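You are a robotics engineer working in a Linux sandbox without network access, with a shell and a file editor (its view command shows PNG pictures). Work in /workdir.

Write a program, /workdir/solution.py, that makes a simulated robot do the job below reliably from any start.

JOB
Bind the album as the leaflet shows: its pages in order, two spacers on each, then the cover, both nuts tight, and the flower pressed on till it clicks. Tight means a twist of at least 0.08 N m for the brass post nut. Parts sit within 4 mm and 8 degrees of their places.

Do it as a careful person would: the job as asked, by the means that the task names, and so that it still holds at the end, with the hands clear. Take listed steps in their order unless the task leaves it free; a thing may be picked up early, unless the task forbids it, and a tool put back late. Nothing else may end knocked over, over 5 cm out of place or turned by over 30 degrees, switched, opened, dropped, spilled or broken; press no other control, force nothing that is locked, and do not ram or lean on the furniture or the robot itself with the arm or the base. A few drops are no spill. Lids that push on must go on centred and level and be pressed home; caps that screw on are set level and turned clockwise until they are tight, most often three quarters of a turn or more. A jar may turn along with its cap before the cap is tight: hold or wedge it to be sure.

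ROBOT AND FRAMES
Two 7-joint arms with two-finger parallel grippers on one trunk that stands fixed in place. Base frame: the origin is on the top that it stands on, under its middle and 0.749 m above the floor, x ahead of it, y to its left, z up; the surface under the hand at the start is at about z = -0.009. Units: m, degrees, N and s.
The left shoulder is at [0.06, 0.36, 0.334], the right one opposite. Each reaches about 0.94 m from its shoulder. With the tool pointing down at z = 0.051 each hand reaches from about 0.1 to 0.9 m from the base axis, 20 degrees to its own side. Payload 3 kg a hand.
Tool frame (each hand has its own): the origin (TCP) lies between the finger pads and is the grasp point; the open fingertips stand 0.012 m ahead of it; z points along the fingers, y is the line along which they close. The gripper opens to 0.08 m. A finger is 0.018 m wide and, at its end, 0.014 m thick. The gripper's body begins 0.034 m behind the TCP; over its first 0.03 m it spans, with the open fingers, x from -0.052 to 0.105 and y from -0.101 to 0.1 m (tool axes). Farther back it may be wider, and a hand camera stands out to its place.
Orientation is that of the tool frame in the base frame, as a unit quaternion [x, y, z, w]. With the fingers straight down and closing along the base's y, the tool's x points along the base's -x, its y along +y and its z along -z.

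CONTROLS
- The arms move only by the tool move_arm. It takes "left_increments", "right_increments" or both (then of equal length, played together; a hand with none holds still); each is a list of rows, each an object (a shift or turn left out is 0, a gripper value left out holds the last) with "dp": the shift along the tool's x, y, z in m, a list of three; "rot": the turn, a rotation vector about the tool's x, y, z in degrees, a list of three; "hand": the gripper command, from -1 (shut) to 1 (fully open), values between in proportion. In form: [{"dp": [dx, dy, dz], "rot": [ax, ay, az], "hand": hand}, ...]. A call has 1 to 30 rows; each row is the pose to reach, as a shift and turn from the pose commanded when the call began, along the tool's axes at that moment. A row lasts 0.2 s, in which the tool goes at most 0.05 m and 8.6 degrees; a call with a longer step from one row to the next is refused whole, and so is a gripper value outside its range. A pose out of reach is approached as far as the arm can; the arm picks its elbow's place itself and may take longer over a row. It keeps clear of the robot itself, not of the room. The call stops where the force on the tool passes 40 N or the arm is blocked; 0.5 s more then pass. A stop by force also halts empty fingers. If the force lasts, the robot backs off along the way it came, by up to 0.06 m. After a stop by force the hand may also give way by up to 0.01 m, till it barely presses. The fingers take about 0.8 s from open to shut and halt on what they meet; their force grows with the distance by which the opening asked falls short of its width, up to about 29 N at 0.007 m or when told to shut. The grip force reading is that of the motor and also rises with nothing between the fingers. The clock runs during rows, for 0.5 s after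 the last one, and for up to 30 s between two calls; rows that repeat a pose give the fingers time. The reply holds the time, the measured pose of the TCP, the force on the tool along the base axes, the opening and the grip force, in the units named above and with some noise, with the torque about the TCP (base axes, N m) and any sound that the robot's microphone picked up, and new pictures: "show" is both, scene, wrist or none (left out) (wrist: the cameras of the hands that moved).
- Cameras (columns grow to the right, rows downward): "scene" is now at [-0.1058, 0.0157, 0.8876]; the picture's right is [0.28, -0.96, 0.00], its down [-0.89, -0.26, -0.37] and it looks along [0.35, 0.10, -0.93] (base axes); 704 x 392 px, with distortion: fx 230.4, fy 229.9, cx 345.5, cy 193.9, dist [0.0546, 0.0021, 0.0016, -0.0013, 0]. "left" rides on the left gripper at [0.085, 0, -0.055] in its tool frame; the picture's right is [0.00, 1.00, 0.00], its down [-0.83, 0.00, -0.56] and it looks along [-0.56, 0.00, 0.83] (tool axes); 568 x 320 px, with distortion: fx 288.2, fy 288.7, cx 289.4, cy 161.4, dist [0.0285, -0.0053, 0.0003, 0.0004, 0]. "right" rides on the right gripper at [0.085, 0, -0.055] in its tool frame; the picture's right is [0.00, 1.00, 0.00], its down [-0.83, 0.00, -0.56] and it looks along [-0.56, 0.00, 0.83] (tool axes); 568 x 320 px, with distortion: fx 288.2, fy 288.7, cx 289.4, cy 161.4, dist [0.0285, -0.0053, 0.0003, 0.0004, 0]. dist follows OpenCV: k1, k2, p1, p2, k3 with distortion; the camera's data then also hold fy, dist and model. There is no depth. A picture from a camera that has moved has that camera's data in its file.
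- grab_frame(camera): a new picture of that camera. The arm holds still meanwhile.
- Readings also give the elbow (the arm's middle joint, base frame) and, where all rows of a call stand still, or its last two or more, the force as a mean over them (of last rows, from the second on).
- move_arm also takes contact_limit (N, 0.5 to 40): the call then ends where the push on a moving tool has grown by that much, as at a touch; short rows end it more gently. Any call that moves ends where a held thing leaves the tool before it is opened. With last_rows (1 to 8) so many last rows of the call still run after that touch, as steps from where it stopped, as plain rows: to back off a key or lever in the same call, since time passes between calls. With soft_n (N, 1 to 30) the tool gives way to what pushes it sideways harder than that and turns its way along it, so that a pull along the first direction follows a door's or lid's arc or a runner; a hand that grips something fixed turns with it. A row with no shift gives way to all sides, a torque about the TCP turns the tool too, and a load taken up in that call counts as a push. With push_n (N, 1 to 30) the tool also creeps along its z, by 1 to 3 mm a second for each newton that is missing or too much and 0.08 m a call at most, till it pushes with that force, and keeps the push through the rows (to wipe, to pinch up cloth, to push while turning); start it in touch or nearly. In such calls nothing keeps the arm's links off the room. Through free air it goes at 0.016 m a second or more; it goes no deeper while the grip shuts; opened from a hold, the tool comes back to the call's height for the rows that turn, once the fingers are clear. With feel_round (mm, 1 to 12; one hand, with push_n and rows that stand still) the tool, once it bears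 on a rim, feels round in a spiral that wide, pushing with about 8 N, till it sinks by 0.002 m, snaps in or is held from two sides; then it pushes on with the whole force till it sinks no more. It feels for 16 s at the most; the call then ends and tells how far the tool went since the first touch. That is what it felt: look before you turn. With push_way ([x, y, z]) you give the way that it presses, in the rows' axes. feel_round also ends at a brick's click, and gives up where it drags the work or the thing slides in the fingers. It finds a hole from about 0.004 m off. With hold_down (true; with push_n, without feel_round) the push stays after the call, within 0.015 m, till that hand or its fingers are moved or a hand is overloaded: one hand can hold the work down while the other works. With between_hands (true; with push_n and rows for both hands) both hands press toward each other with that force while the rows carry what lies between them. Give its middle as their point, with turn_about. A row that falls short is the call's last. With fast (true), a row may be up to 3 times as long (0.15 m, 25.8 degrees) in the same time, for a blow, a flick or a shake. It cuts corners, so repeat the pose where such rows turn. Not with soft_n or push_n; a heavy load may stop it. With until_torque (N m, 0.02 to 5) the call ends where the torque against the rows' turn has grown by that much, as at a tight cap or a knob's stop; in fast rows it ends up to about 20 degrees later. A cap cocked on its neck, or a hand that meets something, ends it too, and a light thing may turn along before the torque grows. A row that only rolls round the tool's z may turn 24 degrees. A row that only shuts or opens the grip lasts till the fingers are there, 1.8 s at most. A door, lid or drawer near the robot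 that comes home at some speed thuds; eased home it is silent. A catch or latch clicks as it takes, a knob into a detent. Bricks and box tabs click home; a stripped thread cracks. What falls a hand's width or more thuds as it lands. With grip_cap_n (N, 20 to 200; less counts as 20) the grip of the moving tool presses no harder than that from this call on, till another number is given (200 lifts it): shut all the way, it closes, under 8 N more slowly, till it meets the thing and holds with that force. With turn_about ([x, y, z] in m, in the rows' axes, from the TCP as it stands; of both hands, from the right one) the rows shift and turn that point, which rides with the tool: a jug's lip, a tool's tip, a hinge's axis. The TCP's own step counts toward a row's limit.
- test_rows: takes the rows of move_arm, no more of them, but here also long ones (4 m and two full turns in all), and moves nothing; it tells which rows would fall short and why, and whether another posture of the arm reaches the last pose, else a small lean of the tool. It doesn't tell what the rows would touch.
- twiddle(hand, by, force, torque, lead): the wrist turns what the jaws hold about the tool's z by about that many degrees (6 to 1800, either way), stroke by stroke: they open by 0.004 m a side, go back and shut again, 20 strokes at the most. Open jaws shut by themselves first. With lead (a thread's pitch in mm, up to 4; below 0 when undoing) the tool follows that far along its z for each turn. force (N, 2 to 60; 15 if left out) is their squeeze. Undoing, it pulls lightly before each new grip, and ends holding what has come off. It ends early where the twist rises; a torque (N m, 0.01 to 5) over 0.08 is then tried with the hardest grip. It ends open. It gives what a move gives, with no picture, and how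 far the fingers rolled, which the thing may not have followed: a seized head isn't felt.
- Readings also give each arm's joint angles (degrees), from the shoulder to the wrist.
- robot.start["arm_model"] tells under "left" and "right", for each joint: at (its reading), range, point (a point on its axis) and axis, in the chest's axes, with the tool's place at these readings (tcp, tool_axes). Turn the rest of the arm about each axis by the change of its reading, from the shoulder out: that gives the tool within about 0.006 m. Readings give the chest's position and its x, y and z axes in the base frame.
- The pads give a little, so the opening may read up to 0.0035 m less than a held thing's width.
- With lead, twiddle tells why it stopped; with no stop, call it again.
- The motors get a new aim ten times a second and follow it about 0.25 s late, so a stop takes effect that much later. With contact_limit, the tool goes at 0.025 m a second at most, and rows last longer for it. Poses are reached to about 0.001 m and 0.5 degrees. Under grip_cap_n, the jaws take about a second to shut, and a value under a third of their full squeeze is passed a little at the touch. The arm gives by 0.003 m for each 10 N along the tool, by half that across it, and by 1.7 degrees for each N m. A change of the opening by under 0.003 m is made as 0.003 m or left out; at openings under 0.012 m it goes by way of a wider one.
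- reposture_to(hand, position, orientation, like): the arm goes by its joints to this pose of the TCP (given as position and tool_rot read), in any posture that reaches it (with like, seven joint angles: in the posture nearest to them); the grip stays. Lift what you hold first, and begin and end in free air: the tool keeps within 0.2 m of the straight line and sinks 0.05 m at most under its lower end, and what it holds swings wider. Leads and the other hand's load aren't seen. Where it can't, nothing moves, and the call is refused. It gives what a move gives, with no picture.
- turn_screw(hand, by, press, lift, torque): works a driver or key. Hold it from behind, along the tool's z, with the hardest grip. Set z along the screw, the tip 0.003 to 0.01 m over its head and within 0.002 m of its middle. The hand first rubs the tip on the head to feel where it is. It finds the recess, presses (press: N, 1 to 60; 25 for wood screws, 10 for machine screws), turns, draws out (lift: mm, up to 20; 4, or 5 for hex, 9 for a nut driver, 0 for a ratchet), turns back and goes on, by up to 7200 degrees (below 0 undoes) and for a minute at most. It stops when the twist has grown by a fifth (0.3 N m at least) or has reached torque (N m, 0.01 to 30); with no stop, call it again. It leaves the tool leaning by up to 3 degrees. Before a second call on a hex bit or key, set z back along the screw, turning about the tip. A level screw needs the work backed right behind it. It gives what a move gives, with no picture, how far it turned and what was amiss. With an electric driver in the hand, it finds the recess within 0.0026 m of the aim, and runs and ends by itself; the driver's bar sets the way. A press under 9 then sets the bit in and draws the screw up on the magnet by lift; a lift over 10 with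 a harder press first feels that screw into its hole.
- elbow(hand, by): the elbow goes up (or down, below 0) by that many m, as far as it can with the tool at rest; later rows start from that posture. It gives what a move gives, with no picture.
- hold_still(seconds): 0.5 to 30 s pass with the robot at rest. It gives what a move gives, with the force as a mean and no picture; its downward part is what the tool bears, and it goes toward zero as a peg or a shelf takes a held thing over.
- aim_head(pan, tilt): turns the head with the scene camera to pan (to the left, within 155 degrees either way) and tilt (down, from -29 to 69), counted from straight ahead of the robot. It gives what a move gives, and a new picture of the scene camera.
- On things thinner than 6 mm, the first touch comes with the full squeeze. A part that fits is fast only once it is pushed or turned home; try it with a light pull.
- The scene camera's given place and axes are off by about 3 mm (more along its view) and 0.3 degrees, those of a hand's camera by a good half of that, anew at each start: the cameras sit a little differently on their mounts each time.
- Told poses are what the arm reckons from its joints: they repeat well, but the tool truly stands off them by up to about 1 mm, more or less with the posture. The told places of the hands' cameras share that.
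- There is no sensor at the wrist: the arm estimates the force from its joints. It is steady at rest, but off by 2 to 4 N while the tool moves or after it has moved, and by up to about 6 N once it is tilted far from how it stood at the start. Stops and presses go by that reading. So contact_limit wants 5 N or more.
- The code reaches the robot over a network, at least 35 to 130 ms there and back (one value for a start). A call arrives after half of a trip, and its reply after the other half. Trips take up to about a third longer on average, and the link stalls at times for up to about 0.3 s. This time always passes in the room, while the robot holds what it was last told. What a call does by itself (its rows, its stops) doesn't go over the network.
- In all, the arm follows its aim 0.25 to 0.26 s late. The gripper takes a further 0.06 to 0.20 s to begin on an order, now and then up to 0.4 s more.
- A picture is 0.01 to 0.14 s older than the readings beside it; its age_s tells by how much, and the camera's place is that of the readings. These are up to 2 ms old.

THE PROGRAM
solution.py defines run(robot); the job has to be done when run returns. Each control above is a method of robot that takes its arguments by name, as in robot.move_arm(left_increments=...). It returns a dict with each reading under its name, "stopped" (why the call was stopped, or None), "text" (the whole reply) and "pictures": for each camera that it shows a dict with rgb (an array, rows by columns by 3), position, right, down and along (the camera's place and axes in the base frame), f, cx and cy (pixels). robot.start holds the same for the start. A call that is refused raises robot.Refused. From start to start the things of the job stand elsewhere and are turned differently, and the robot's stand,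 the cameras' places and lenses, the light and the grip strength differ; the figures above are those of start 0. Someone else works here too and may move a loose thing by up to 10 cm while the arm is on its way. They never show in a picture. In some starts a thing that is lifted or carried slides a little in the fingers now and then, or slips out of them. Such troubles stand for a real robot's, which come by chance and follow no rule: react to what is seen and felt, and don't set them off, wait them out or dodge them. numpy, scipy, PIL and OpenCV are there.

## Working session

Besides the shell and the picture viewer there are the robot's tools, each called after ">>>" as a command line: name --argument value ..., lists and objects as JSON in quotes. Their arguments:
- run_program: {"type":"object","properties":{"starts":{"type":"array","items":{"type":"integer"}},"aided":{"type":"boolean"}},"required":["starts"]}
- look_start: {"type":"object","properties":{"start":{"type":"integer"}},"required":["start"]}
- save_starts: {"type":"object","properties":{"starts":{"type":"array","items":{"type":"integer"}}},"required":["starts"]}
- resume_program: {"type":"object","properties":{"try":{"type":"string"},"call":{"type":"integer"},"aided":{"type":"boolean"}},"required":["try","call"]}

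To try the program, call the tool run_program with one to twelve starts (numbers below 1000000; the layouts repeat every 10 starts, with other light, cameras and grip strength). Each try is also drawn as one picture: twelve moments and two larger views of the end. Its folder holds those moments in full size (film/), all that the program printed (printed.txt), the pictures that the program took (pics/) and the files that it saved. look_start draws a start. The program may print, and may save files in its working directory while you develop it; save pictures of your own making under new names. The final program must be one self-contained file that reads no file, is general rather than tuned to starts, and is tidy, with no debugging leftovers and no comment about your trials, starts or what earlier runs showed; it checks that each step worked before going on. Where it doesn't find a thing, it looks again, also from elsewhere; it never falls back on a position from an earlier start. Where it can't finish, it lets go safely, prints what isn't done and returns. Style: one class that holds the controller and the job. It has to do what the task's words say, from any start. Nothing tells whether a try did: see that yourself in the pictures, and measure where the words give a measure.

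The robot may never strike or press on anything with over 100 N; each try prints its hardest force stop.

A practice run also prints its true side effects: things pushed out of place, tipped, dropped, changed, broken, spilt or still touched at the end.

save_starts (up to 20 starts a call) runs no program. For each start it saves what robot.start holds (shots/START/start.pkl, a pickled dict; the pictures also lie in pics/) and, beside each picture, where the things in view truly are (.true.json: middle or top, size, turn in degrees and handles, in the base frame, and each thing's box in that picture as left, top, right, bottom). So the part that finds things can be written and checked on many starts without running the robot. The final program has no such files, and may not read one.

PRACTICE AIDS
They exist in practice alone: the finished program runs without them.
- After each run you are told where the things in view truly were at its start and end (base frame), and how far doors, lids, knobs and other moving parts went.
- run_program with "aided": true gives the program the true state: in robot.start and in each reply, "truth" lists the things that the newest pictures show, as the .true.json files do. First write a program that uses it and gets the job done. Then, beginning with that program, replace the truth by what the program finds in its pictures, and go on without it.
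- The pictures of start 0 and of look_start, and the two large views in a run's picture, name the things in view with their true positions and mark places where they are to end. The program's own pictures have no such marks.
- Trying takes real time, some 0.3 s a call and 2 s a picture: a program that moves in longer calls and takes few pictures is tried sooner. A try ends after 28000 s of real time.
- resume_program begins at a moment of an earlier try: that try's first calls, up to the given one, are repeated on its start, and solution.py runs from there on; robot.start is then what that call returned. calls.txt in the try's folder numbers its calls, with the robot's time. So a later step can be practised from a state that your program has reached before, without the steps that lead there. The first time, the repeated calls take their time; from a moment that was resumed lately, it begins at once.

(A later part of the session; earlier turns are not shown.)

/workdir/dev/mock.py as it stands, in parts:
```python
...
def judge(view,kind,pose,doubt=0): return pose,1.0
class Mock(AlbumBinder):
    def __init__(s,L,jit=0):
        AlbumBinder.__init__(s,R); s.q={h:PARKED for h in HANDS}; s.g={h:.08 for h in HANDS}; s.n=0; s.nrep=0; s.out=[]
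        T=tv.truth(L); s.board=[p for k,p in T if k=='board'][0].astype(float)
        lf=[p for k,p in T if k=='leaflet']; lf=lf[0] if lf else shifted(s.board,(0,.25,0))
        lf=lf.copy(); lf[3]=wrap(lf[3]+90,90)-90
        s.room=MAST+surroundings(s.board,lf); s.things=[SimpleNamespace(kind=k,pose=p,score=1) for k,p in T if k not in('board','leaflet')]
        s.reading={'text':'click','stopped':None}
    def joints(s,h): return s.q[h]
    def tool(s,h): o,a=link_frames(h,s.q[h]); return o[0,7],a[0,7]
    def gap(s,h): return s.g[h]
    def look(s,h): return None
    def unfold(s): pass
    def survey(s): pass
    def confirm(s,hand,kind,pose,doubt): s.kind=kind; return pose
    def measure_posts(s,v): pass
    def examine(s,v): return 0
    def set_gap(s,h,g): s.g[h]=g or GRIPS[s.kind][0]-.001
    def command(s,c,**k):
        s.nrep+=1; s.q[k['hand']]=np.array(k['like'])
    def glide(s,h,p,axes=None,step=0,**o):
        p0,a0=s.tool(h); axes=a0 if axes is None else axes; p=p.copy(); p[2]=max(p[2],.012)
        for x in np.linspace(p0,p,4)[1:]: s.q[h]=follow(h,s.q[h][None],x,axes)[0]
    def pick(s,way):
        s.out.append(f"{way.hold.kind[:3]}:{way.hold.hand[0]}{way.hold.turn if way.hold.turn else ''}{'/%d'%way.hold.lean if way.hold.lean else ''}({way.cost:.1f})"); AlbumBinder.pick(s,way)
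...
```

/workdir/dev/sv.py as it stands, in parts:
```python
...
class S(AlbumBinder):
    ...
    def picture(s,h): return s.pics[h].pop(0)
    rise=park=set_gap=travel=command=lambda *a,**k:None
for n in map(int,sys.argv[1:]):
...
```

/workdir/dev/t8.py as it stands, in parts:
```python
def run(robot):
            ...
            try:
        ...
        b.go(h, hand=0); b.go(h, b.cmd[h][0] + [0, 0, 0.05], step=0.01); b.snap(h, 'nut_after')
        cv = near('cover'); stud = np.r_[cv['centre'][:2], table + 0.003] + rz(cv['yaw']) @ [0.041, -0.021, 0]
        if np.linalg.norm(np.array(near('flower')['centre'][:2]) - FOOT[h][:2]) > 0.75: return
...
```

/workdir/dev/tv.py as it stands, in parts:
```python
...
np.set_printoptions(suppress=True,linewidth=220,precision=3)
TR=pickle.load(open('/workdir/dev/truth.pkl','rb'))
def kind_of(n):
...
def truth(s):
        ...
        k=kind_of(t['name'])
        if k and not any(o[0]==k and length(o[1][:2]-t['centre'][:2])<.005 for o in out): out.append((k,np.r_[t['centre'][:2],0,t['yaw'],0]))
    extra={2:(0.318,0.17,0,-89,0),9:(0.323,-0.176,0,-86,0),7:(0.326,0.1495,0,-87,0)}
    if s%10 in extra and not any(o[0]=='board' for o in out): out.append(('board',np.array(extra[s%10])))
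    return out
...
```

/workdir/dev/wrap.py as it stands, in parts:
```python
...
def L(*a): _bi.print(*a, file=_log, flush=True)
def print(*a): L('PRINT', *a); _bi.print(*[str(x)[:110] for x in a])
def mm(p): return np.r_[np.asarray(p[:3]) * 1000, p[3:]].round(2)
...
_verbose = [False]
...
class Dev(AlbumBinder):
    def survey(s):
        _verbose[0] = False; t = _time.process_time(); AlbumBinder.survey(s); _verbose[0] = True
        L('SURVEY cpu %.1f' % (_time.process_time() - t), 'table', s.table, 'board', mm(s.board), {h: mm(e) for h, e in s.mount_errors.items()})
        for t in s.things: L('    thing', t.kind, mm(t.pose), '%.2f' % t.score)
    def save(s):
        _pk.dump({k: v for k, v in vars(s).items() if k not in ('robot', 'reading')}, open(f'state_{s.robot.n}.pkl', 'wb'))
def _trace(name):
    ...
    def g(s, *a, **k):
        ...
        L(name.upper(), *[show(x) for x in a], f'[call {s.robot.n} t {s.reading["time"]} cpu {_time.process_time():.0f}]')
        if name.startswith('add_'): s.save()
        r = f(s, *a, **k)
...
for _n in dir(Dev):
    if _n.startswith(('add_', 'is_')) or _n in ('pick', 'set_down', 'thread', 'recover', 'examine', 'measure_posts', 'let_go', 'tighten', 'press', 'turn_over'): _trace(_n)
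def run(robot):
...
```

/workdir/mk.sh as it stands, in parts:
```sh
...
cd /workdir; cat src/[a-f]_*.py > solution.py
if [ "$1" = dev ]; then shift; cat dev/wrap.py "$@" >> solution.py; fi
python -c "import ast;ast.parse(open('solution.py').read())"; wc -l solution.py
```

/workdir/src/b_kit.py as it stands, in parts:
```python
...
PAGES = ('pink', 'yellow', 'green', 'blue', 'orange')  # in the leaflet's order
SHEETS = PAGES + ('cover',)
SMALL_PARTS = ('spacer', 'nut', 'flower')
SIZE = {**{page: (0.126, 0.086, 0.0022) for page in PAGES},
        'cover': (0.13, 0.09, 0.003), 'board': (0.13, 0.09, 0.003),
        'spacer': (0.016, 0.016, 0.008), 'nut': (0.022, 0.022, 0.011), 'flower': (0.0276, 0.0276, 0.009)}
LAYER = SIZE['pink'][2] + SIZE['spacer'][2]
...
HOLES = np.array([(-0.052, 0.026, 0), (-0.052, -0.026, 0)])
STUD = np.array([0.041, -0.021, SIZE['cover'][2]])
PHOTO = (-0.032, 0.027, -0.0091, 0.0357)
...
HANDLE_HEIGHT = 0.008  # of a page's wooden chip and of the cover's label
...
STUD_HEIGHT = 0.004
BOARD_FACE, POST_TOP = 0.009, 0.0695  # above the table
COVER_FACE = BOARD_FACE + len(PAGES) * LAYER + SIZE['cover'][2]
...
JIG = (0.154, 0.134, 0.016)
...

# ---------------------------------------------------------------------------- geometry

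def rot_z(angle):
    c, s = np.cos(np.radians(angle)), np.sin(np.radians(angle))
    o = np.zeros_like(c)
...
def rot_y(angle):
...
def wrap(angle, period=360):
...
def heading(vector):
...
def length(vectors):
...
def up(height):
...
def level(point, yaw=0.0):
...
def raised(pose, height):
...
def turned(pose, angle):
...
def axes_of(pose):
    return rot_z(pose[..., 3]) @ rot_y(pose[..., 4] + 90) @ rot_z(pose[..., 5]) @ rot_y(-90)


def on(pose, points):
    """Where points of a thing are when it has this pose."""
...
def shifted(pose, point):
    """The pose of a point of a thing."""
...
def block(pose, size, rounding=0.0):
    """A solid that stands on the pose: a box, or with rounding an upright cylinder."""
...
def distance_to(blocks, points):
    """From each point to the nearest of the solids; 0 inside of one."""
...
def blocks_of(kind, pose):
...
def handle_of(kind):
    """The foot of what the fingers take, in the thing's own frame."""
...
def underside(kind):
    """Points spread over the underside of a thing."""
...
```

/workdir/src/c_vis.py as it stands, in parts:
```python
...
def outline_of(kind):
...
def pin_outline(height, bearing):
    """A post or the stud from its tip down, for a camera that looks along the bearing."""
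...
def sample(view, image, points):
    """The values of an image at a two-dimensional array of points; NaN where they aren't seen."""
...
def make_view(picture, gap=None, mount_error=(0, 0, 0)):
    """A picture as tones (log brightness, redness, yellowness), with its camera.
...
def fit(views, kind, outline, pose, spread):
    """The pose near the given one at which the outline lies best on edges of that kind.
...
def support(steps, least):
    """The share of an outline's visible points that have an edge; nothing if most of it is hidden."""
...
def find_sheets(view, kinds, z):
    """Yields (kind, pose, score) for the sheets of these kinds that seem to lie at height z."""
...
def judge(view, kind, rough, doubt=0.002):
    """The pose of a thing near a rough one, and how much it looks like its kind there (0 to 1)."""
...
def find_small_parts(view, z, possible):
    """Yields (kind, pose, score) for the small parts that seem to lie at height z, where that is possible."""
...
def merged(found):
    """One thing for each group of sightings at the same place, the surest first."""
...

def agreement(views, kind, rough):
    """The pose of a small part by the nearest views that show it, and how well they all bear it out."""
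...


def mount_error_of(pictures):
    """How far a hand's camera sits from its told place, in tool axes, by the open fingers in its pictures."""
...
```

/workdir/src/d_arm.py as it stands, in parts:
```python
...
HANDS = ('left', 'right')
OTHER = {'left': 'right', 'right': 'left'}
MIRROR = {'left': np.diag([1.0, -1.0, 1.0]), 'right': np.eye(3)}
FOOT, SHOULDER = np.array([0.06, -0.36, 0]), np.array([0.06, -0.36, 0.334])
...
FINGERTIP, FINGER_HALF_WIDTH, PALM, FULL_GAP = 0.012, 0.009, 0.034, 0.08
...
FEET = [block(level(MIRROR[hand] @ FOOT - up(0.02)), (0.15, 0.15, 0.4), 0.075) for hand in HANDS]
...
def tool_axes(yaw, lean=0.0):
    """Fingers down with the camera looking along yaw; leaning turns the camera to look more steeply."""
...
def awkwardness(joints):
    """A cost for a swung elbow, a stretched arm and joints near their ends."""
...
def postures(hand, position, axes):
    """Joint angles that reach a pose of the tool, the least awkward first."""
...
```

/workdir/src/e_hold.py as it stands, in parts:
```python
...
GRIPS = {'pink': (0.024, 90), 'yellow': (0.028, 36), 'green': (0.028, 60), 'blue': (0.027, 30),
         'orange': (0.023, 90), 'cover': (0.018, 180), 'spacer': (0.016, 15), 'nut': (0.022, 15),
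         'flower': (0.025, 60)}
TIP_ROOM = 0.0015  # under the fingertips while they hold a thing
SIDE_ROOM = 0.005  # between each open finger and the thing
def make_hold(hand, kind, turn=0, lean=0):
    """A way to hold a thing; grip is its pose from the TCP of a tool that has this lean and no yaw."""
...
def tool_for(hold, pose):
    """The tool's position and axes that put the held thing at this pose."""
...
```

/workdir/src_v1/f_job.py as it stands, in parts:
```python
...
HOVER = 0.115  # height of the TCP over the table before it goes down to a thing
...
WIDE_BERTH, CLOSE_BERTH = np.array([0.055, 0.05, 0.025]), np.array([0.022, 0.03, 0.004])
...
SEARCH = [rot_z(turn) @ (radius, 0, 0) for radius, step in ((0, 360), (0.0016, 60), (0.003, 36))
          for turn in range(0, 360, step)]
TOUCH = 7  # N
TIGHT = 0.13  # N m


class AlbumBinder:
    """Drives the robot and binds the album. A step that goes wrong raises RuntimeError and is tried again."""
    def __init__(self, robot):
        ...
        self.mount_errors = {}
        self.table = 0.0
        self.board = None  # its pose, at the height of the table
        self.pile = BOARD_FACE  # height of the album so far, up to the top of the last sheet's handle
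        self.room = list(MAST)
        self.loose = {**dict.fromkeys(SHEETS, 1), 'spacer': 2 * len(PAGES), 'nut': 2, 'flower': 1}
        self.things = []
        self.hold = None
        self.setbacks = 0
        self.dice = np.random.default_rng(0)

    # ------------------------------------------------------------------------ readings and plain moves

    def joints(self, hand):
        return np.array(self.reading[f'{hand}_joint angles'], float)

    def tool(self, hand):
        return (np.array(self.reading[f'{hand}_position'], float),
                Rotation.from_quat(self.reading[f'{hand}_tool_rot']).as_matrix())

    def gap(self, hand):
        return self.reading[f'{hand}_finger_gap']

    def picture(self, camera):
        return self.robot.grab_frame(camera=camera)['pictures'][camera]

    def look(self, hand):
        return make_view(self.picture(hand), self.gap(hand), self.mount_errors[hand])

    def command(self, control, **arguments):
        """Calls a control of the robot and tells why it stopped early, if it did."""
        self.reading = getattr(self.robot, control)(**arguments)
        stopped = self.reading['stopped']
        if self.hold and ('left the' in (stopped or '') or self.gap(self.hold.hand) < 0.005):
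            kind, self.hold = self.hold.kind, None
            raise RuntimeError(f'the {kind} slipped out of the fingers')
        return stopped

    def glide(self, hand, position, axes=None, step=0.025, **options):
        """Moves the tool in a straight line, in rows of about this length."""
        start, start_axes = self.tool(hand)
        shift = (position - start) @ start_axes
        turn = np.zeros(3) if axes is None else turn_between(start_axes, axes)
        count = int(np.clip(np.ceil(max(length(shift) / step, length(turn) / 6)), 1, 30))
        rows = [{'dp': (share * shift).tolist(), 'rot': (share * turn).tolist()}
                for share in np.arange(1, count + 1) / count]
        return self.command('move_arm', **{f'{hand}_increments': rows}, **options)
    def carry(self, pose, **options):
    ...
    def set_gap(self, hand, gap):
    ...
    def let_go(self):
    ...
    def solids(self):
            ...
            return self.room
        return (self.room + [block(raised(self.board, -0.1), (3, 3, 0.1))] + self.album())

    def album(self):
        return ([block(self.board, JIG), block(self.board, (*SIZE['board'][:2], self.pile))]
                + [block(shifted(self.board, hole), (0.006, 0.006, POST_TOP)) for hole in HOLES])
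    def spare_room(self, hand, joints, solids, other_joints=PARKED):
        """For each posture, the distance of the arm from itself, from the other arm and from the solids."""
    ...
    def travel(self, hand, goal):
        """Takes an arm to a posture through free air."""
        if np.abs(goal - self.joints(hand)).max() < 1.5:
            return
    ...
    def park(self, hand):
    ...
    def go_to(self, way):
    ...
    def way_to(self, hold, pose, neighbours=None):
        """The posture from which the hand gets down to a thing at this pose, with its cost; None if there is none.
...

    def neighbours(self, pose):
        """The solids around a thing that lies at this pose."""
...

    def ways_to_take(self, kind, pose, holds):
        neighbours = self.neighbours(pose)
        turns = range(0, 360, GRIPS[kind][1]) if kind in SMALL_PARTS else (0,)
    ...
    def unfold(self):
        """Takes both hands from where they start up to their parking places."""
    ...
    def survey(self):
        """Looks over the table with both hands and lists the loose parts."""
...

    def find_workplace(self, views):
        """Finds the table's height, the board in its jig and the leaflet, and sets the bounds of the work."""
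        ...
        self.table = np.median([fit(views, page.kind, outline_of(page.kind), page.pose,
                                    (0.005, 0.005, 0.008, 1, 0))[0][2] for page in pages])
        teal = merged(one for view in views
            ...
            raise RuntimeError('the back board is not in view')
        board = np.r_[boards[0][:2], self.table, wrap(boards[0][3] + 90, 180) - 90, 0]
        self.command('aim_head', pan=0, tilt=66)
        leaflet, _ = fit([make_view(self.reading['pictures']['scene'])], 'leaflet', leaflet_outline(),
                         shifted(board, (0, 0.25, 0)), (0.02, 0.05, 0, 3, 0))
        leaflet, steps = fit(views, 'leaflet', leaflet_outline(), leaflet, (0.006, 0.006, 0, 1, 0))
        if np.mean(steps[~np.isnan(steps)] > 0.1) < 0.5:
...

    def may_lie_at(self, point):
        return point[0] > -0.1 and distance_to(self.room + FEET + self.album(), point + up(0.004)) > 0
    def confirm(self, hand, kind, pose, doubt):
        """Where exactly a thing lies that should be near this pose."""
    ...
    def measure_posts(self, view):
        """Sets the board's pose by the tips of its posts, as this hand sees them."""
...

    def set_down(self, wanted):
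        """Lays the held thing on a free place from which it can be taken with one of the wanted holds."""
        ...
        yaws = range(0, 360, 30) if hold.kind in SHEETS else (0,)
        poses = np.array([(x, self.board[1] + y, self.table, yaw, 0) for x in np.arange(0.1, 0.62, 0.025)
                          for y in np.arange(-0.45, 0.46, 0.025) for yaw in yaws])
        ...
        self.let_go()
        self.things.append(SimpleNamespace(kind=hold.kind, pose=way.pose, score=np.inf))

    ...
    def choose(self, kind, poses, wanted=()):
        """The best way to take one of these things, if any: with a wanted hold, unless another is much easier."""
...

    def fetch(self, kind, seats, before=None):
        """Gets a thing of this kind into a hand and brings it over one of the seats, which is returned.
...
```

```bash
cd /workdir && cat > dev/ed.py <<'E'
def edit(p, *pairs):
    p='/workdir/'+p; s=open(p).read()
    for a,b in pairs:
        assert s.count(a)==1,(p,a,s.count(a))
        s=s.replace(a,b)
    open(p,'w').write(s)
def between(p, a, b, new):
    p='/workdir/'+p; s=open(p).read(); i=s.index(a); j=s.index(b,i) if b else len(s)
    open(p,'w').write(s[:i]+new+s[j:])
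E
python - <<'E'
import sys; sys.path.insert(0,'/workdir/dev')
from ed import *
edit('src/b_kit.py',("rot_z(pose[..., 3]) @ rot_y(pose[..., 4] + 90) @ rot_z(pose[..., 5]) @ rot_y(-90)","Rotation.from_euler('ZYX', pose[..., 3:], degrees=True).as_matrix()"),
('''

# ---------------------------------------------------------------------------- geometry
''','''

def binding_steps():
    """The leaflet's steps: a name, the kind of part, and its place counted from the table under the board."""
    height = BOARD_FACE
    for page in PAGES:
        yield f'the {page} page', page, up(height)
        for hole, post in zip(HOLES, ('far', 'near')):
            yield f'the {post} spacer on the {page} page', 'spacer', hole + up(height + SIZE[page][2])
        height += LAYER
    yield 'the cover', 'cover', up(height)
    for hole, post in zip(HOLES, ('far', 'near')):
        yield f'the {post} nut', 'nut', hole + up(COVER_FACE)
    yield 'the flower', 'flower', STUD + up(COVER_FACE)


# ---------------------------------------------------------------------------- geometry
'''),("[0.041, -0.021, SIZE['cover'][2]]","[0.041, -0.021, 0]"))
between('src/c_vis.py','def agreement','def mount_error_of','''def nearest_views(views, points):
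    """The four nearest views that show most of these points, and steeply enough."""
    middle = points.mean(0)
    good = [view for view in views if np.isfinite(sample(view, view.tones, points[None])).mean() > 0.9
            and length((view.position - middle)[:2]) < 1.7 * (view.position - middle)[2]]
    return sorted(good, key=lambda view: length(view.position - middle))[:4]


def agreement(views, kind, rough):
    """The pose of a thing by the nearest views that show it, and how well they all bear it out."""
    outline = outline_of(kind)
    views = nearest_views(views, on(rough, outline[:, :3] * (2 if kind in SMALL_PARTS else 1)))
    if not views:
        return rough, 0.0
    if kind in SHEETS:
        pose, steps = fit(views, kind, outline, rough, (0.004, 0.004, 0.006, 2, 5, 5))
        return pose, support(steps, 0.1)
    pose, _ = fit(views, kind, outline, rough, (0.001, 0.001, 0.001 * (len(views) > 1), 10 * (kind == 'flower')))
    return pose, np.mean([judge(view, kind, pose, 0.0007)[1] for view in views])


def find_pins(views, rough, tips, height):
    """The pose at which posts or the stud, with their tips at these points of it, are seen."""
    outlines = [np.vstack([pin_outline(height, heading(on(rough, tip) - view.position) - rough[3]) + np.pad(tip, (0, 4))
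                           for tip in tips]) for view in views]
    pose, steps = fit(views, 'pin', outlines, rough, (0.0015, 0.0015, 0.001, len(tips) - 1))
    if support(steps, 0.1) < 0.6:
        raise RuntimeError('the pin that it goes on is not in view')
    return pose


''')
edit('src/f_job.py',
('''TOUCH = 7  # N
TIGHT = 0.13  # N m
''','''# The turns against the board in which a part may be put on.
SEAT_TURNS = {**dict.fromkeys(SHEETS, (0,)), **dict.fromkeys(('spacer', 'nut'), (0, -25, 25, 180, 155, 205)),
              'flower': (-90, 90)}
TOUCH, PRESS = 7, 30  # N
GIVE = 0.0004  # by which a hand backs off after a touch
TIGHT, THREAD_PITCH = 0.14, 0.9  # N m, mm
'''),
('''        self.table = 0.0
''','''        self.table = 0.0
        self.touches = []  # heights at which the fingers have felt the table
'''),
('''        self.loose = {**dict.fromkeys(SHEETS, 1), 'spacer': 2 * len(PAGES), 'nut': 2, 'flower': 1}
        self.things = []
        self.hold = None
''','''        self.steps = list(binding_steps())
        self.done = 0
        self.things = []  # the loose parts
        self.hold = None
        self.clicked = False
'''),
('''        stopped = self.reading['stopped']
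''','''        stopped = self.reading['stopped']
        self.clicked |= any(sound in str(self.reading.get('heard')) for sound in ('snap', 'click'))
'''),
("max() < 1.5:","max() < 3:"),
('''    def look(self, hand):
        return make_view(self.picture(hand), self.gap(hand), self.mount_errors[hand])
''','''    def look(self, hand):
        return make_view(self.picture(hand), self.gap(hand), self.mount_errors[hand])

    def look_twice(self, hand):
        """A view from a step to the side, away from the arm's foot, and one from where the hand is."""
        position, axes = self.tool(hand)
        self.glide(hand, position + axes[:, 1] * np.copysign(0.05, axes[:, 1] @ (position - MIRROR[hand] @ FOOT)), axes)
        aside = self.look(hand)
        self.glide(hand, position, axes)
        return [aside, self.look(hand)]
'''))
between('src/f_job.py','    def neighbours','    def ways_to_take','''    def neighbours(self, kind, pose):
        """The solids around a thing that lies at this pose, but for those that it lies in."""
        parts = [(thing.kind, thing.pose) for thing in self.things if 0 < length((thing.pose - pose)[:2]) < 0.2]
        parts += [(bound, shifted(self.board, place)) for _, bound, place in self.steps[:self.done][-4:]]
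        solids = self.album(self.pile - HANDLE_HEIGHT) + [solid for part in parts for solid in blocks_of(*part)]
        handle = on(pose, handle_of(kind) + up(HANDLE_HEIGHT / 2))
        return self.room + [solid for solid in solids if distance_to([solid], handle) > 0]

''')
edit('src/f_job.py',("self.neighbours(pose)","self.neighbours(kind, pose)"),
('''        return (self.room + [block(raised(self.board, -0.1), (3, 3, 0.1))] + self.album())

    def album(self):
        return ([block(self.board, JIG), block(self.board, (*SIZE['board'][:2], self.pile))]''',
'''        return self.room + [block(raised(self.board, -0.1), (3, 3, 0.1))] + self.album(self.pile)

    def album(self, height):
        return ([block(self.board, JIG), block(self.board, (*SIZE['board'][:2], height))]'''),
("board = np.r_[boards[0][:2], self.table, wrap(boards[0][3] + 90, 180) - 90, 0]","board = level(np.r_[boards[0][:2], self.table], wrap(boards[0][3] + 90, 180) - 90)"),
("(0.005, 0.005, 0.008, 1, 0)","(0.005, 0.005, 0.008, 1)"),("(0.02, 0.05, 0, 3, 0)","(0.02, 0.05, 0, 3)"),("(0.006, 0.006, 0, 1, 0)","(0.006, 0.006, 0, 1)"))
between('src/f_job.py','''        self.things = []
        kinds =''','    def find_workplace','''        self.things = []
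        self.list_sheets(views)
        self.list_small_parts(views)
        self.clear_album()

    def missing(self, kind):
        """How many more loose parts of a kind are needed than are listed."""
        return (sum(step[1] == kind for step in self.steps[self.done:])
                - sum(thing.kind == kind for thing in self.things))

    def keep(self, views, found, least):
        """Lists as many of the sighted things as are missing: those that the views agree on best."""
        sheets = [solid for thing in self.things for solid in blocks_of(thing.kind, thing.pose)]
        things = [thing for thing in found if self.missing(thing.kind)]
        for thing in things:
            thing.pose, thing.score = agreement(views, thing.kind, thing.pose)
            if on(thing.pose, underside(thing.kind))[:, 2].max() < self.table + 0.006:
                thing.pose = level(np.r_[thing.pose[:2], self.table], thing.pose[3])
        for thing in sorted(things, key=lambda thing: 0.1 * (distance_to(sheets, thing.pose[:3]) < 0.002) - thing.score):
            if thing.score > least and self.missing(thing.kind):
                self.things.append(thing)

    def list_sheets(self, views):
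        """Looks for the sheets on the table, and for those that aren't there on top of other things."""
        for height in (0, 0.025, 0.05, 0.07):
            kinds = [kind for kind in SHEETS if self.missing(kind)]
            found = merged(one for view in views if kinds for one in find_sheets(view, kinds, self.table + height))
            self.keep(views, [thing for thing in found if thing.kind != 'cover' or self.done
                              or length((thing.pose - self.board)[:2]) > 0.03], 0.6)

    def list_small_parts(self, views):
        """Looks for the small parts on the table and, after a setback, on the jig and the album too."""
        album, posts = self.album(self.pile), on(self.board, HOLES)

        def on_table(point):
            return point[0] > -0.1 and distance_to(self.room + FEET + album, point + up(0.004)) > 0

        def on_album(point):
            return distance_to(album, point) < 0.002 and length((posts - point)[:, :2]).min() > 0.008

        levels = [(0, on_table)]
        if self.setbacks:
            levels += [(BOARD_FACE, on_album), (JIG[2], on_album), (self.pile - HANDLE_HEIGHT, on_album)]
        self.keep(views, merged(one for height, possible in levels for view in views
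                                for one in find_small_parts(view, self.table + height, possible) if one[2] > 0.7), 0.7)

''')
between('src/f_job.py','    def may_lie_at','    def set_down','''    def confirm(self, views, kind, pose, doubt):
        """Where exactly a thing lies that should be near this pose; the last of the views is the closest."""
        if pose[2] > self.table + 0.002:
            tilt = 2 * (kind in SHEETS)
            spread = (doubt, doubt, 0.001 * (kind in SHEETS or len(views) > 1), tilt, tilt, tilt)
            pose, _ = fit(views, kind, outline_of(kind), pose, spread)
        pose, score = judge(views[-1], kind, pose, doubt)
        if score < 0.55:
            raise RuntimeError(f'the {kind} is no longer where it was')
        return pose

    def find_seated(self, delivery, rise):
        """The pose of a part that sits in its place, or at most this much higher; None if none does."""
        kind, seat = delivery.hold.kind, delivery.pose
        self.go_to(delivery)
        spread = (0.0015, 0.0015, 0.001 + rise / 3, {'spacer': 0, 'nut': 0, 'flower': 10}.get(kind, 1))
        pose, steps = fit(self.look_twice(delivery.hold.hand), kind, outline_of(kind), raised(seat, rise / 2), spread)
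        off = pose - seat
        return pose if support(steps, 0.15) > 0.5 and length(off[:2]) < 0.005 and -0.003 < off[2] < 0.003 + rise else None

    def free_post_length(self):
        return np.clip(POST_TOP - self.pile - 0.001, 0.005, 0.03)

    def measure_board(self, hand):
        """Takes the empty hand over the posts and sets the board's pose by them."""
        middle = HOLES.mean(0)
        above = on(self.board, middle + up(HOVER))
        found = np.vstack([postures(hand, above + rot_z(yaw) @ (0.035, 0, 0), tool_axes(yaw, lean))[:20]
                           for yaw in self.board[3] + np.array([0, 180]) for lean in (0, 10)])
        found = found[(self.spare_room(hand, found, self.solids()) > WIDE_BERTH).all(1)]
        self.park(OTHER[hand])
        self.travel(hand, found[awkwardness(found).argmin()])
        pose = find_pins(self.look_twice(hand), shifted(self.board, middle + up(POST_TOP)), HOLES - middle,
                         self.free_post_length())
        self.board = level(np.r_[on(pose, -middle)[:2], self.table], pose[3])

    def examine(self, view):
        """Measures how the thing sits in the fingers. It must not have slid far since the last time."""
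        hold = self.hold
        turn = tool_axes(0, hold.lean) @ view.tool_axes.T
        local = SimpleNamespace(**{**vars(view), 'position': turn @ (view.position - view.tcp), 'axes': view.axes @ turn.T})
        spread = (0.002, 0.001, 0.002, 2, 3, 1) if hold.kind in SHEETS else (0.0015, 0.0003, 0, 8 * (hold.kind == 'flower'))
        grip, steps = fit([local], hold.kind, outline_of(hold.kind), hold.grip, spread)
        slide, hold.grip = length((grip - hold.grip)[:3]), grip
        return support(steps, 0.1) > 0.55 and (hold.kind in SHEETS or slide < 0.0025)

    def check_hold(self, view):
        if not self.examine(view):
            raise RuntimeError(f'the {self.hold.kind} has slid in the fingers')

    # ------------------------------------------------------------------------ fetching things

    def note_table(self, height):
        self.touches.append(height)
        change = np.median(self.touches) - self.table
        self.table += change
        self.board = raised(self.board, change)
        for thing in self.things:
            thing.pose = raised(thing.pose, change)

    def pick(self, way):
        hold, pose = way.hold, way.pose
        hand, kind, width = hold.hand, hold.kind, GRIPS[hold.kind][0]
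        self.go_to(way)
        self.things = [thing for thing in self.things if length((thing.pose - pose)[:2]) > 0]
        self.set_gap(hand, width + 2 * SIDE_ROOM)
        views = [self.look(hand)]
        pose = self.confirm(views, kind, pose, 0.003)
        self.glide(hand, *tool_for(hold, shifted(pose, up(0.03))))
        views.append(self.look(hand))
        pose = self.confirm(views, kind, pose, 0.001)
        if self.glide(hand, *tool_for(hold, shifted(pose, up(0.003))), step=0.004, contact_limit=TOUCH + 2):
            raise RuntimeError(f'the fingers met something above the {kind}')
        touched = self.glide(hand, *tool_for(hold, shifted(pose, up(-0.008))), step=0.001, contact_limit=TOUCH)
        error = self.tool(hand)[0][2] - GIVE + TIP_ROOM - tool_for(hold, pose)[0][2]
        if touched and abs(pose[2] - self.table) < 0.002:
            self.note_table(pose[2] + error)
        position, axes = tool_for(hold, raised(pose, error))
        self.glide(hand, position, axes)
        self.set_gap(hand, 0)
        if abs(self.gap(hand) - width + 0.001) > 0.003:
            self.set_gap(hand, width + 2 * SIDE_ROOM)
            raise RuntimeError(f'the fingers did not get the {kind}')
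        self.hold = make_hold(hand, kind, hold.turn, hold.lean)
        self.hold.grip[2] += position[2] - self.tool(hand)[0][2]
        if hold.turn == hold.lean == 0:
            self.examine(self.look(hand))
        self.rise(hand)

''')
edit('src/f_job.py',("self.table, yaw, 0) for x","self.table, yaw, 0, 0) for x"),
("pose=way.pose, score=np.inf","pose=way.pose, score=1.0"))
between('src/f_job.py','    def fetch',None,'''    def deliveries(self, kind, place):
        """For each hand that can, its best way to put a part in its place; the best of them first."""
        seats = [turned(shifted(self.board, place), turn) for turn in SEAT_TURNS[kind]]
        ways = sorted((way for hand in HANDS for seat in seats if (way := self.way_to(make_hold(hand, kind), seat))),
                      key=lambda way: way.cost)
        if not ways:
            raise RuntimeError('no arm reaches its place')
        return ways[:1] + [way for way in ways if way.hold.hand != ways[0].hold.hand and way.cost < ways[0].cost + 1.5][:1]

    def candidates(self, kind):
        """The poses of the things of a kind that may be taken next: first those that lie on others, then sure ones."""
        things = [thing for thing in self.things if thing.kind == kind]
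        bases = [block(thing.pose, SIZE[thing.kind]) for thing in self.things if thing.kind in SHEETS]
        sure = [thing for thing in things if thing.score > 0.88]
        strays = [thing for thing in sure if distance_to(bases + self.album(self.pile), thing.pose[:3]) < 0.002]
        return [thing.pose for thing in strays or sure or things]

    def fetch(self, kind, deliveries):
        """Gets a thing of this kind into a hand and brings it over its place; returns the delivery that was used.

        A thing that can't be taken as it must be held is first laid down elsewhere."""
        wanted = [delivery.hold for delivery in deliveries]
        for _ in range(3):
            way = (self.choose(kind, self.candidates(kind), wanted)
                   or self.choose(kind, [thing.pose for thing in self.things if thing.kind == kind], wanted))
            if not way:
                raise RuntimeError(f'no {kind} is within reach')
            for delivery in deliveries:
                if delivery.hold is way.hold:
                    if kind in SHEETS:
                        self.measure_board(way.hold.hand)
                    self.pick(way)
                    self.go_to(delivery)
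                    return delivery
            self.pick(way)
            self.set_down(wanted)
        raise RuntimeError(f'the {kind} can not be held as it must be')

    # ------------------------------------------------------------------------ binding

    def aim_at(self, delivery, place):
        """The pose at which the held part just meets the tips of the posts or the stud that it goes on."""
        hand, kind = self.hold.hand, self.hold.kind
        if kind in SHEETS:
            self.check_hold(self.look(hand))
            return raised(self.board, POST_TOP)
        views = self.look_twice(hand)
        self.check_hold(views[-1])
        top, free = (COVER_FACE + STUD_HEIGHT, STUD_HEIGHT) if kind == 'flower' else (POST_TOP, self.free_post_length())
        tip = find_pins(views, shifted(self.board, np.r_[place[:2], top]), [up(0)], free)
        return level(np.r_[tip[:2], self.table + top], delivery.pose[3])

    def set_on(self, aim):
        """Lowers the held part gently at a pose; tells how far below it its holes have got."""
        hold = self.hold
        for height in (0.012, 0.007, 0.003):  # each step corrects the last
            self.carry(raised(aim, height), step=0.008)
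        self.carry(raised(aim, -0.0065), step=0.001, contact_limit=TOUCH)
        self.check_hold(self.look(hold.hand))
        position, axes = self.tool(hold.hand)
        hole = on(hold.grip, HOLES.mean(0) * (hold.kind in SHEETS))
        return aim[2] - (position + axes @ tool_axes(0).T @ hole)[2]

    def thread(self, delivery, place):
        """Lowers the held sheet or spacer over the posts and lets it go."""
        hold, top = self.hold, self.aim_at(delivery, place)
        for miss in SEARCH:
            if self.set_on(shifted(top, miss)) > 0.004:
                break
            self.glide(hold.hand, self.tool(hold.hand)[0] + up(0.012))
        else:
            raise RuntimeError('it does not go over the post')
        lowest = max(tool_for(hold, shifted(self.board, place))[0][2], top[2] - (0.038 if hold.kind in SHEETS else PALM - 0.003))
        self.glide(hold.hand, np.r_[self.tool(hold.hand)[0][:2], lowest], step=0.004, contact_limit=2 * TOUCH)
        self.let_go()

    def start_nut(self, delivery, place):
        """Sets the held nut on its post and gives it a first turn."""
        self.set_on(self.aim_at(delivery, place))
        hand, self.hold = self.hold.hand, None
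        self.command('twiddle', hand=hand, by=300, lead=THREAD_PITCH, torque=TIGHT)
        self.rise(hand)

    def tighten_nut(self, delivery, pose):
        """Takes the started nut anew, in its very middle, and turns it until it is tight."""
        hand = delivery.hold.hand
        self.set_gap(hand, GRIPS['nut'][0] + 2 * SIDE_ROOM)
        position, axes = tool_for(delivery.hold, raised(pose, TIP_ROOM))
        self.glide(hand, position + up(0.015), axes)
        self.glide(hand, position, axes, step=0.004, contact_limit=TOUCH + 2)
        if not any('twist' in (self.command('twiddle', hand=hand, by=1800, lead=THREAD_PITCH, torque=TIGHT) or '')
                   for _ in range(4)):
            raise RuntimeError('it does not come tight')
        self.rise(hand)
        if self.find_seated(delivery, 0) is None:
            raise RuntimeError('it is not down on the cover')

    def set_flower(self, delivery, place):
        """Sets the held flower on the stud, which is looked for anew after a miss, since the cover has some play."""
        hand, self.clicked = self.hold.hand, False
        for miss in SEARCH[:7]:
            if self.set_on(shifted(self.aim_at(delivery, place), miss * 0.7)) > 0.002 or self.clicked:
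                return self.let_go()
            self.rise(hand)
        raise RuntimeError('it does not go on the stud')

    def press_flower(self, delivery, pose):
        """Presses the flower home with the shut fingers, unless it has clicked already."""
        hand = delivery.hold.hand
        if not self.clicked:
            self.set_gap(hand, 0)
            top = pose[:3] + up(SIZE['flower'][2] + FINGERTIP)
            self.glide(hand, top + up(0.004), step=0.008)
            self.glide(hand, top - up(0.018), step=0.0008, contact_limit=PRESS)
            self.rise(hand)
        if not self.clicked:
            raise RuntimeError('it has not clicked')

    def add(self, kind, place):
        """Puts a part in its place, sees that it is there and makes it fast."""
        put, fasten = {'nut': (self.start_nut, self.tighten_nut),
                       'flower': (self.set_flower, self.press_flower)}.get(kind, (self.thread, None))
        rise = POST_TOP - COVER_FACE if kind == 'nut' else 0
        delivery = self.deliveries(kind, place)[0]
        pose = self.find_seated(delivery, rise) if self.setbacks else None
        if pose is None:
            if self.setbacks:
                self.survey()
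            delivery = self.fetch(kind, self.deliveries(kind, place))
            delivery.pose = turned(shifted(self.board, place), delivery.pose[3] - self.board[3])
            put(delivery, place)
            pose = self.find_seated(delivery, rise)
            if pose is None:
                raise RuntimeError('it is not in its place')
        if fasten:
            fasten(delivery, pose)
        if kind in SHEETS:
            self.pile += SIZE[kind][2] + HANDLE_HEIGHT
        self.done += 1

    def free_hands(self):
        """Lifts both hands clear of the work and lays down what is held."""
        for hand in HANDS:
            self.rise(hand)
        if self.hold:
            self.set_down([make_hold(hand, self.hold.kind) for hand in HANDS])

    def get_ready(self):
        if not self.mount_errors:
            self.unfold()
        self.survey()

    def withdraw(self):
        for hand in HANDS:
            self.park(hand)

    def persist(self, name, action, *arguments):
        """Tries an action, each time with free hands, and tells whether it worked."""
        for self.setbacks in range(TRIES):
            try:
                self.free_hands()
                action(*arguments)
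                return True
            except (RuntimeError, self.robot.Refused) as trouble:
                print(f'Trouble with {name}: {trouble}')
        return False

    def bind(self):
        if self.persist('the first look', self.get_ready):
            for name, kind, place in self.steps:
                if not self.persist(name, self.add, kind, place):
                    break
        if not self.persist('clearing the hands', self.withdraw) and self.hold:
            hand = self.hold.hand
            self.glide(hand, self.tool(hand)[0] - up(HOVER), step=0.004, contact_limit=TOUCH)
            self.let_go()
        left = [name for name, _, _ in self.steps[self.done:]]
        print('Not done: ' + ', '.join(left) if left else 'The album is bound.')


def run(robot):
    AlbumBinder(robot).bind()
''')
edit('src/f_job.py',("# N m, mm\n","# N m, mm\nTRIES = 6\n"))
edit('dev/wrap.py',("if name.startswith('add_'): s.save()","if name == 'add': s.save()"),
("_n.startswith(('add_', 'is_')) or _n in ('pick', 'set_down', 'thread', 'recover', 'examine', 'measure_posts', 'let_go', 'tighten', 'press', 'turn_over')","_n in ('add', 'pick', 'set_down', 'set_on', 'find_seated', 'examine', 'measure_board', 'let_go', 'tighten_nut', 'press_flower', 'turn_over')"),
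('''    def survey(s):
        _verbose[0] = False; t = _time.process_time(); AlbumBinder.survey(s); _verbose[0] = True
        L('SURVEY cpu %.1f' % (_time.process_time() - t), 'table\'''','''    def survey(s):
        _verbose[0] = False; L('SURVEY begins'); s.t0 = _time.process_time(); AlbumBinder.survey(s)
    def clear_album(s):
        _verbose[0] = True
        L('SURVEY cpu %.1f' % (_time.process_time() - s.t0), 'table\''''),
("'%.2f' % t.score)\n","'%.2f' % t.score)\n        AlbumBinder.clear_album(s)\n"),
("_bi.print(*[str(x)[:110] for x in a])","_bi.print(*[str(x)[:100] for x in a])"))
edit('dev/tv.py',("t['yaw'],0])","t['yaw'],0,0])"),("np.array(extra[s%10])","np.r_[extra[s%10],0]"))
edit('dev/sv.py',("rise=park=","clear_album=rise=park="))
edit('dev/mock.py',("    def survey(s): pass","    def survey(s): s.clear_album()\n    def find_seated(s,d,rise): s.go_to(d); s.look_twice(d.hold.hand); return d.pose\n    def set_on(s,aim): s.clicked=True; s.carry(aim); return .006"),
("    def measure_posts(s,v): pass\n    def examine(s,v): return 0","    def note_table(s,v): pass\n    def examine(s,v): return True"),
("        s.nrep+=1;","        if c=='twiddle': s.out.append(str(s.q[k['hand']].round().astype(int))); return 'twist'\n        s.nrep+=1;"),
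("class Mock(","def find_pins(views,rough,tips,h): return rough\nclass Mock("))
E
cd dev; export OMP_NUM_THREADS=1; (python mock.py 0 1 2 3 4 5 6 7 8 9 > /tmp/mock.txt 2>&1 &); timeout 560 python sv.py 10 11 12 13 14 15 16 17 18 19; cat /tmp/mock.txt
```

```text
10 cpu 47 table -0.0065 -0.005 board [0.002 0.001 0.201] missing [] false []
11 cpu 54 table -0.0011 -0.002 board [-0.001  0.001 -0.026] missing [] false []
12 cpu 49 table -0.0055 -0.005 board [0.001 0.001 0.243] missing [] false []
13 cpu 47 table -0.0071 -0.008 board [ 0.002  0.001 -0.533] missing [] false []
14 cpu 44 table -0.0046 -0.007 board [-0.001  0.002 -0.037] missing [] false []
15 cpu 54 table -0.0070 -0.008 board [0.    0.004 0.322] missing [] false []
16 cpu 40 table -0.0035 -0.004 board [0.001 0.    0.386] missing [] false []
17 cpu 48 table -0.0062 -0.006 board [-0.001  0.002  0.178] missing [] false []
18 cpu 47 table -0.0073 -0.008 board [0.    0.001 0.133] missing [] false []
19 cpu 48 table -0.0038 -0.004 board [ 0.     0.002 -0.666] missing [] false [('flower', array([ 0.205, -0.54 ]), 1.0)]
The album is bound.
L 0 cpu 62 rep 108 pin:l(0.0) spa:r(0.0) spa:r(0.0) yel:r324/15(2.8) > yel:l(0.0) spa:r(0.0) spa:r(0.0) gre:l(1.0) spa:r(0.0) spa:r(0.7) blu:l240/46(0.9) > blu:l(0.0) spa:r(1.6) spa:l/-15(0.3) > spa:r(0.0) ora:l90/15(0.5) > ora:l(1.4) spa:l/38(0.2) > spa:r(0.0) spa:r/38(0.1) > spa:r(0.0) cov:r(0.0) nut:r(0.0) [  69   29    0  118    0   32 -182] [  69   30    0  118    0   32 -182] nut:l(0.0) > nut:r(0.0) [  73   26    0  123    0   30 -178] [  73   27    0  123    0   30 -178] flo:r(0.7)
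The album is bound.
L 1 cpu 69 rep 106 spa:r(0.2) > pin:l(0.0) spa:l(0.0) spa:r(0.0) yel:l(0.0) spa:l(0.1) spa:r(0.8) gre:r(0.0) > gre:l(0.0) spa:l(1.8) spa:l/15(0.1) > spa:l(0.0) blu:r210/-15(0.1) > blu:l(0.0) spa:r/28(0.3) > spa:r(0.0) spa:r/28(0.4) > spa:r(0.0) ora:l(0.3) spa:r/38(0.3) > spa:r(0.0) spa:r/-25(2.2) > spa:r(0.1) cov:l(0.0) nut:l(0.0) [  50   18    0  139    0   23 -199] [  50   18    0  139    0   23 -199] nut:r/38(0.2) > nut:r(0.0) [  53   12    0  150    0   19 -188] [  53   13    0  149    0   18 -188] flo:r/-25(0.7) > flo:r(0.0)
The album is bound.
L 2 cpu 56 rep 105 spa:l(0.2) > pin:l(0.9) spa:r(0.0) spa:r(0.0) yel:l/28(0.3) > yel:l(0.0) spa:r(0.1) spa:r(0.0) gre:l(0.2) spa:r(0.0) spa:r(0.0) blu:l60/28(0.3) > blu:l(0.0) spa:l(0.0) > spa:r(0.0) spa:r(2.7) ora:r(3.3) spa:l(0.4) > spa:r(0.0) spa:l/53(2.9) > spa:r(0.0) cov:l(0.3) nut:r(0.0) [  64   37    0  105    0   39 -182] [  64   37    0  104    0   38 -182] nut:l/-15(0.0) > nut:r(0.0) [ 68  34   0 110   0  36   2] [ 68  34   0 110   0  36   2] flo:l/-15(0.2) > flo:l(0.0)
The album is bound.
L 3 cpu 69 rep 122 pin:l(0.0) > pin:r(0.0) spa:r(0.0) spa:r(0.0) yel:l/28(0.3) > yel:r(0.0) spa:r(0.0) spa:r(1.4) gre:r(0.0) spa:r(1.5) spa:r(2.4) blu:l330(0.0) > blu:r(0.4) spa:r(3.1) spa:l/38(0.7) > spa:r(0.0) ora:l270(0.0) > ora:r(0.2) spa:r/-25(0.8) > spa:r(0.0) spa:r/38(1.6) > spa:r(0.0) cov:r(0.0) nut:l(0.0) > nut:r(0.0) [  60   50    6   81   -6   50 -196] [  60   50    6   81   -6   49 -196] nut:l(0.0) > nut:r(0.0) [ 37  57  42  84 -42  56  31] [ 37  57  42  84 -43  55  31] flo:l/-25(0.7) > flo:r(0.0)
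The album is bound.
L 4 cpu 71 rep 111 pin:l(0.0) spa:l(0.0) spa:r(0.0) yel:l216/53(0.9) > yel:l(0.0) spa:l(0.0) spa:r(0.0) gre:l(0.0) spa:r(0.0) spa:r(0.2) blu:l(1.7) spa:r(0.0) spa:l/15(0.8) > spa:r(0.0) ora:l270/15(0.2) > ora:l(0.0) spa:r/15(1.3) > spa:r(0.0) spa:l/53(4.0) > spa:r(0.0) cov:l(0.0) nut:l/-15(0.4) > nut:l(0.0) [ 12   0   0 169   0  11 -78] [ 12   1   0 169   0  10 -78] nut:r/-25(1.1) > nut:r(0.0) [ 40  53  35  86 -35  52  22] [ 41  53  35  86 -35  52  22] flo:l(0.0) > flo:r(0.0)
The album is bound.
L 5 cpu 68 rep 88 spa:r(0.2) > pin:l(0.0) spa:l(0.0) spa:l(0.0) yel:l(0.0) spa:l(0.0) spa:r(0.0) gre:l(0.5) spa:l(2.2) spa:r(2.5) blu:l30/28(0.5) > blu:l(0.0) spa:r/15(0.0) > spa:r(0.0) spa:l/-15(0.2) > spa:l(0.0) ora:l(0.2) spa:l/-15(0.4) > spa:l(0.0) spa:r/53(0.8) > spa:r(0.0) cov:l(0.0) nut:l(0.0) [  49   16    0  142    0   22 -197] [  49   17    0  142    0   21 -197] nut:r/38(0.2) > nut:r(0.0) [  54   13    0  147    0   20 -190] [  54   14    0  147    0   19 -190] flo:r(0.0)
The album is bound.
L 6 cpu 67 rep 82 spa:l(1.8) > pin:l270(0.0) > pin:l(0.0) spa:l(0.0) spa:l(0.0) yel:l216/46(0.7) > yel:l(0.0) spa:l(0.0) spa:l(2.0) gre:l(0.0) spa:r(0.0) > spa:l(0.0) spa:l/15(0.6) > spa:l(0.0) blu:l(0.0) spa:r/-15(0.0) > spa:l(0.0) spa:l/38(0.4) > spa:l(0.0) ora:l(2.4) spa:l/53(1.1) > spa:l(0.0) spa:l/28(2.8) > spa:l(0.0) cov:l(0.3) nut:l(0.0) [-21   3   0 164   0  13  42] [-21   4   0 163   0  12  43] nut:l(0.0) [ -24   -2    0  172    0   10 -116] [ -24   -1    0  172    0    9 -116] flo:l(0.0)
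```

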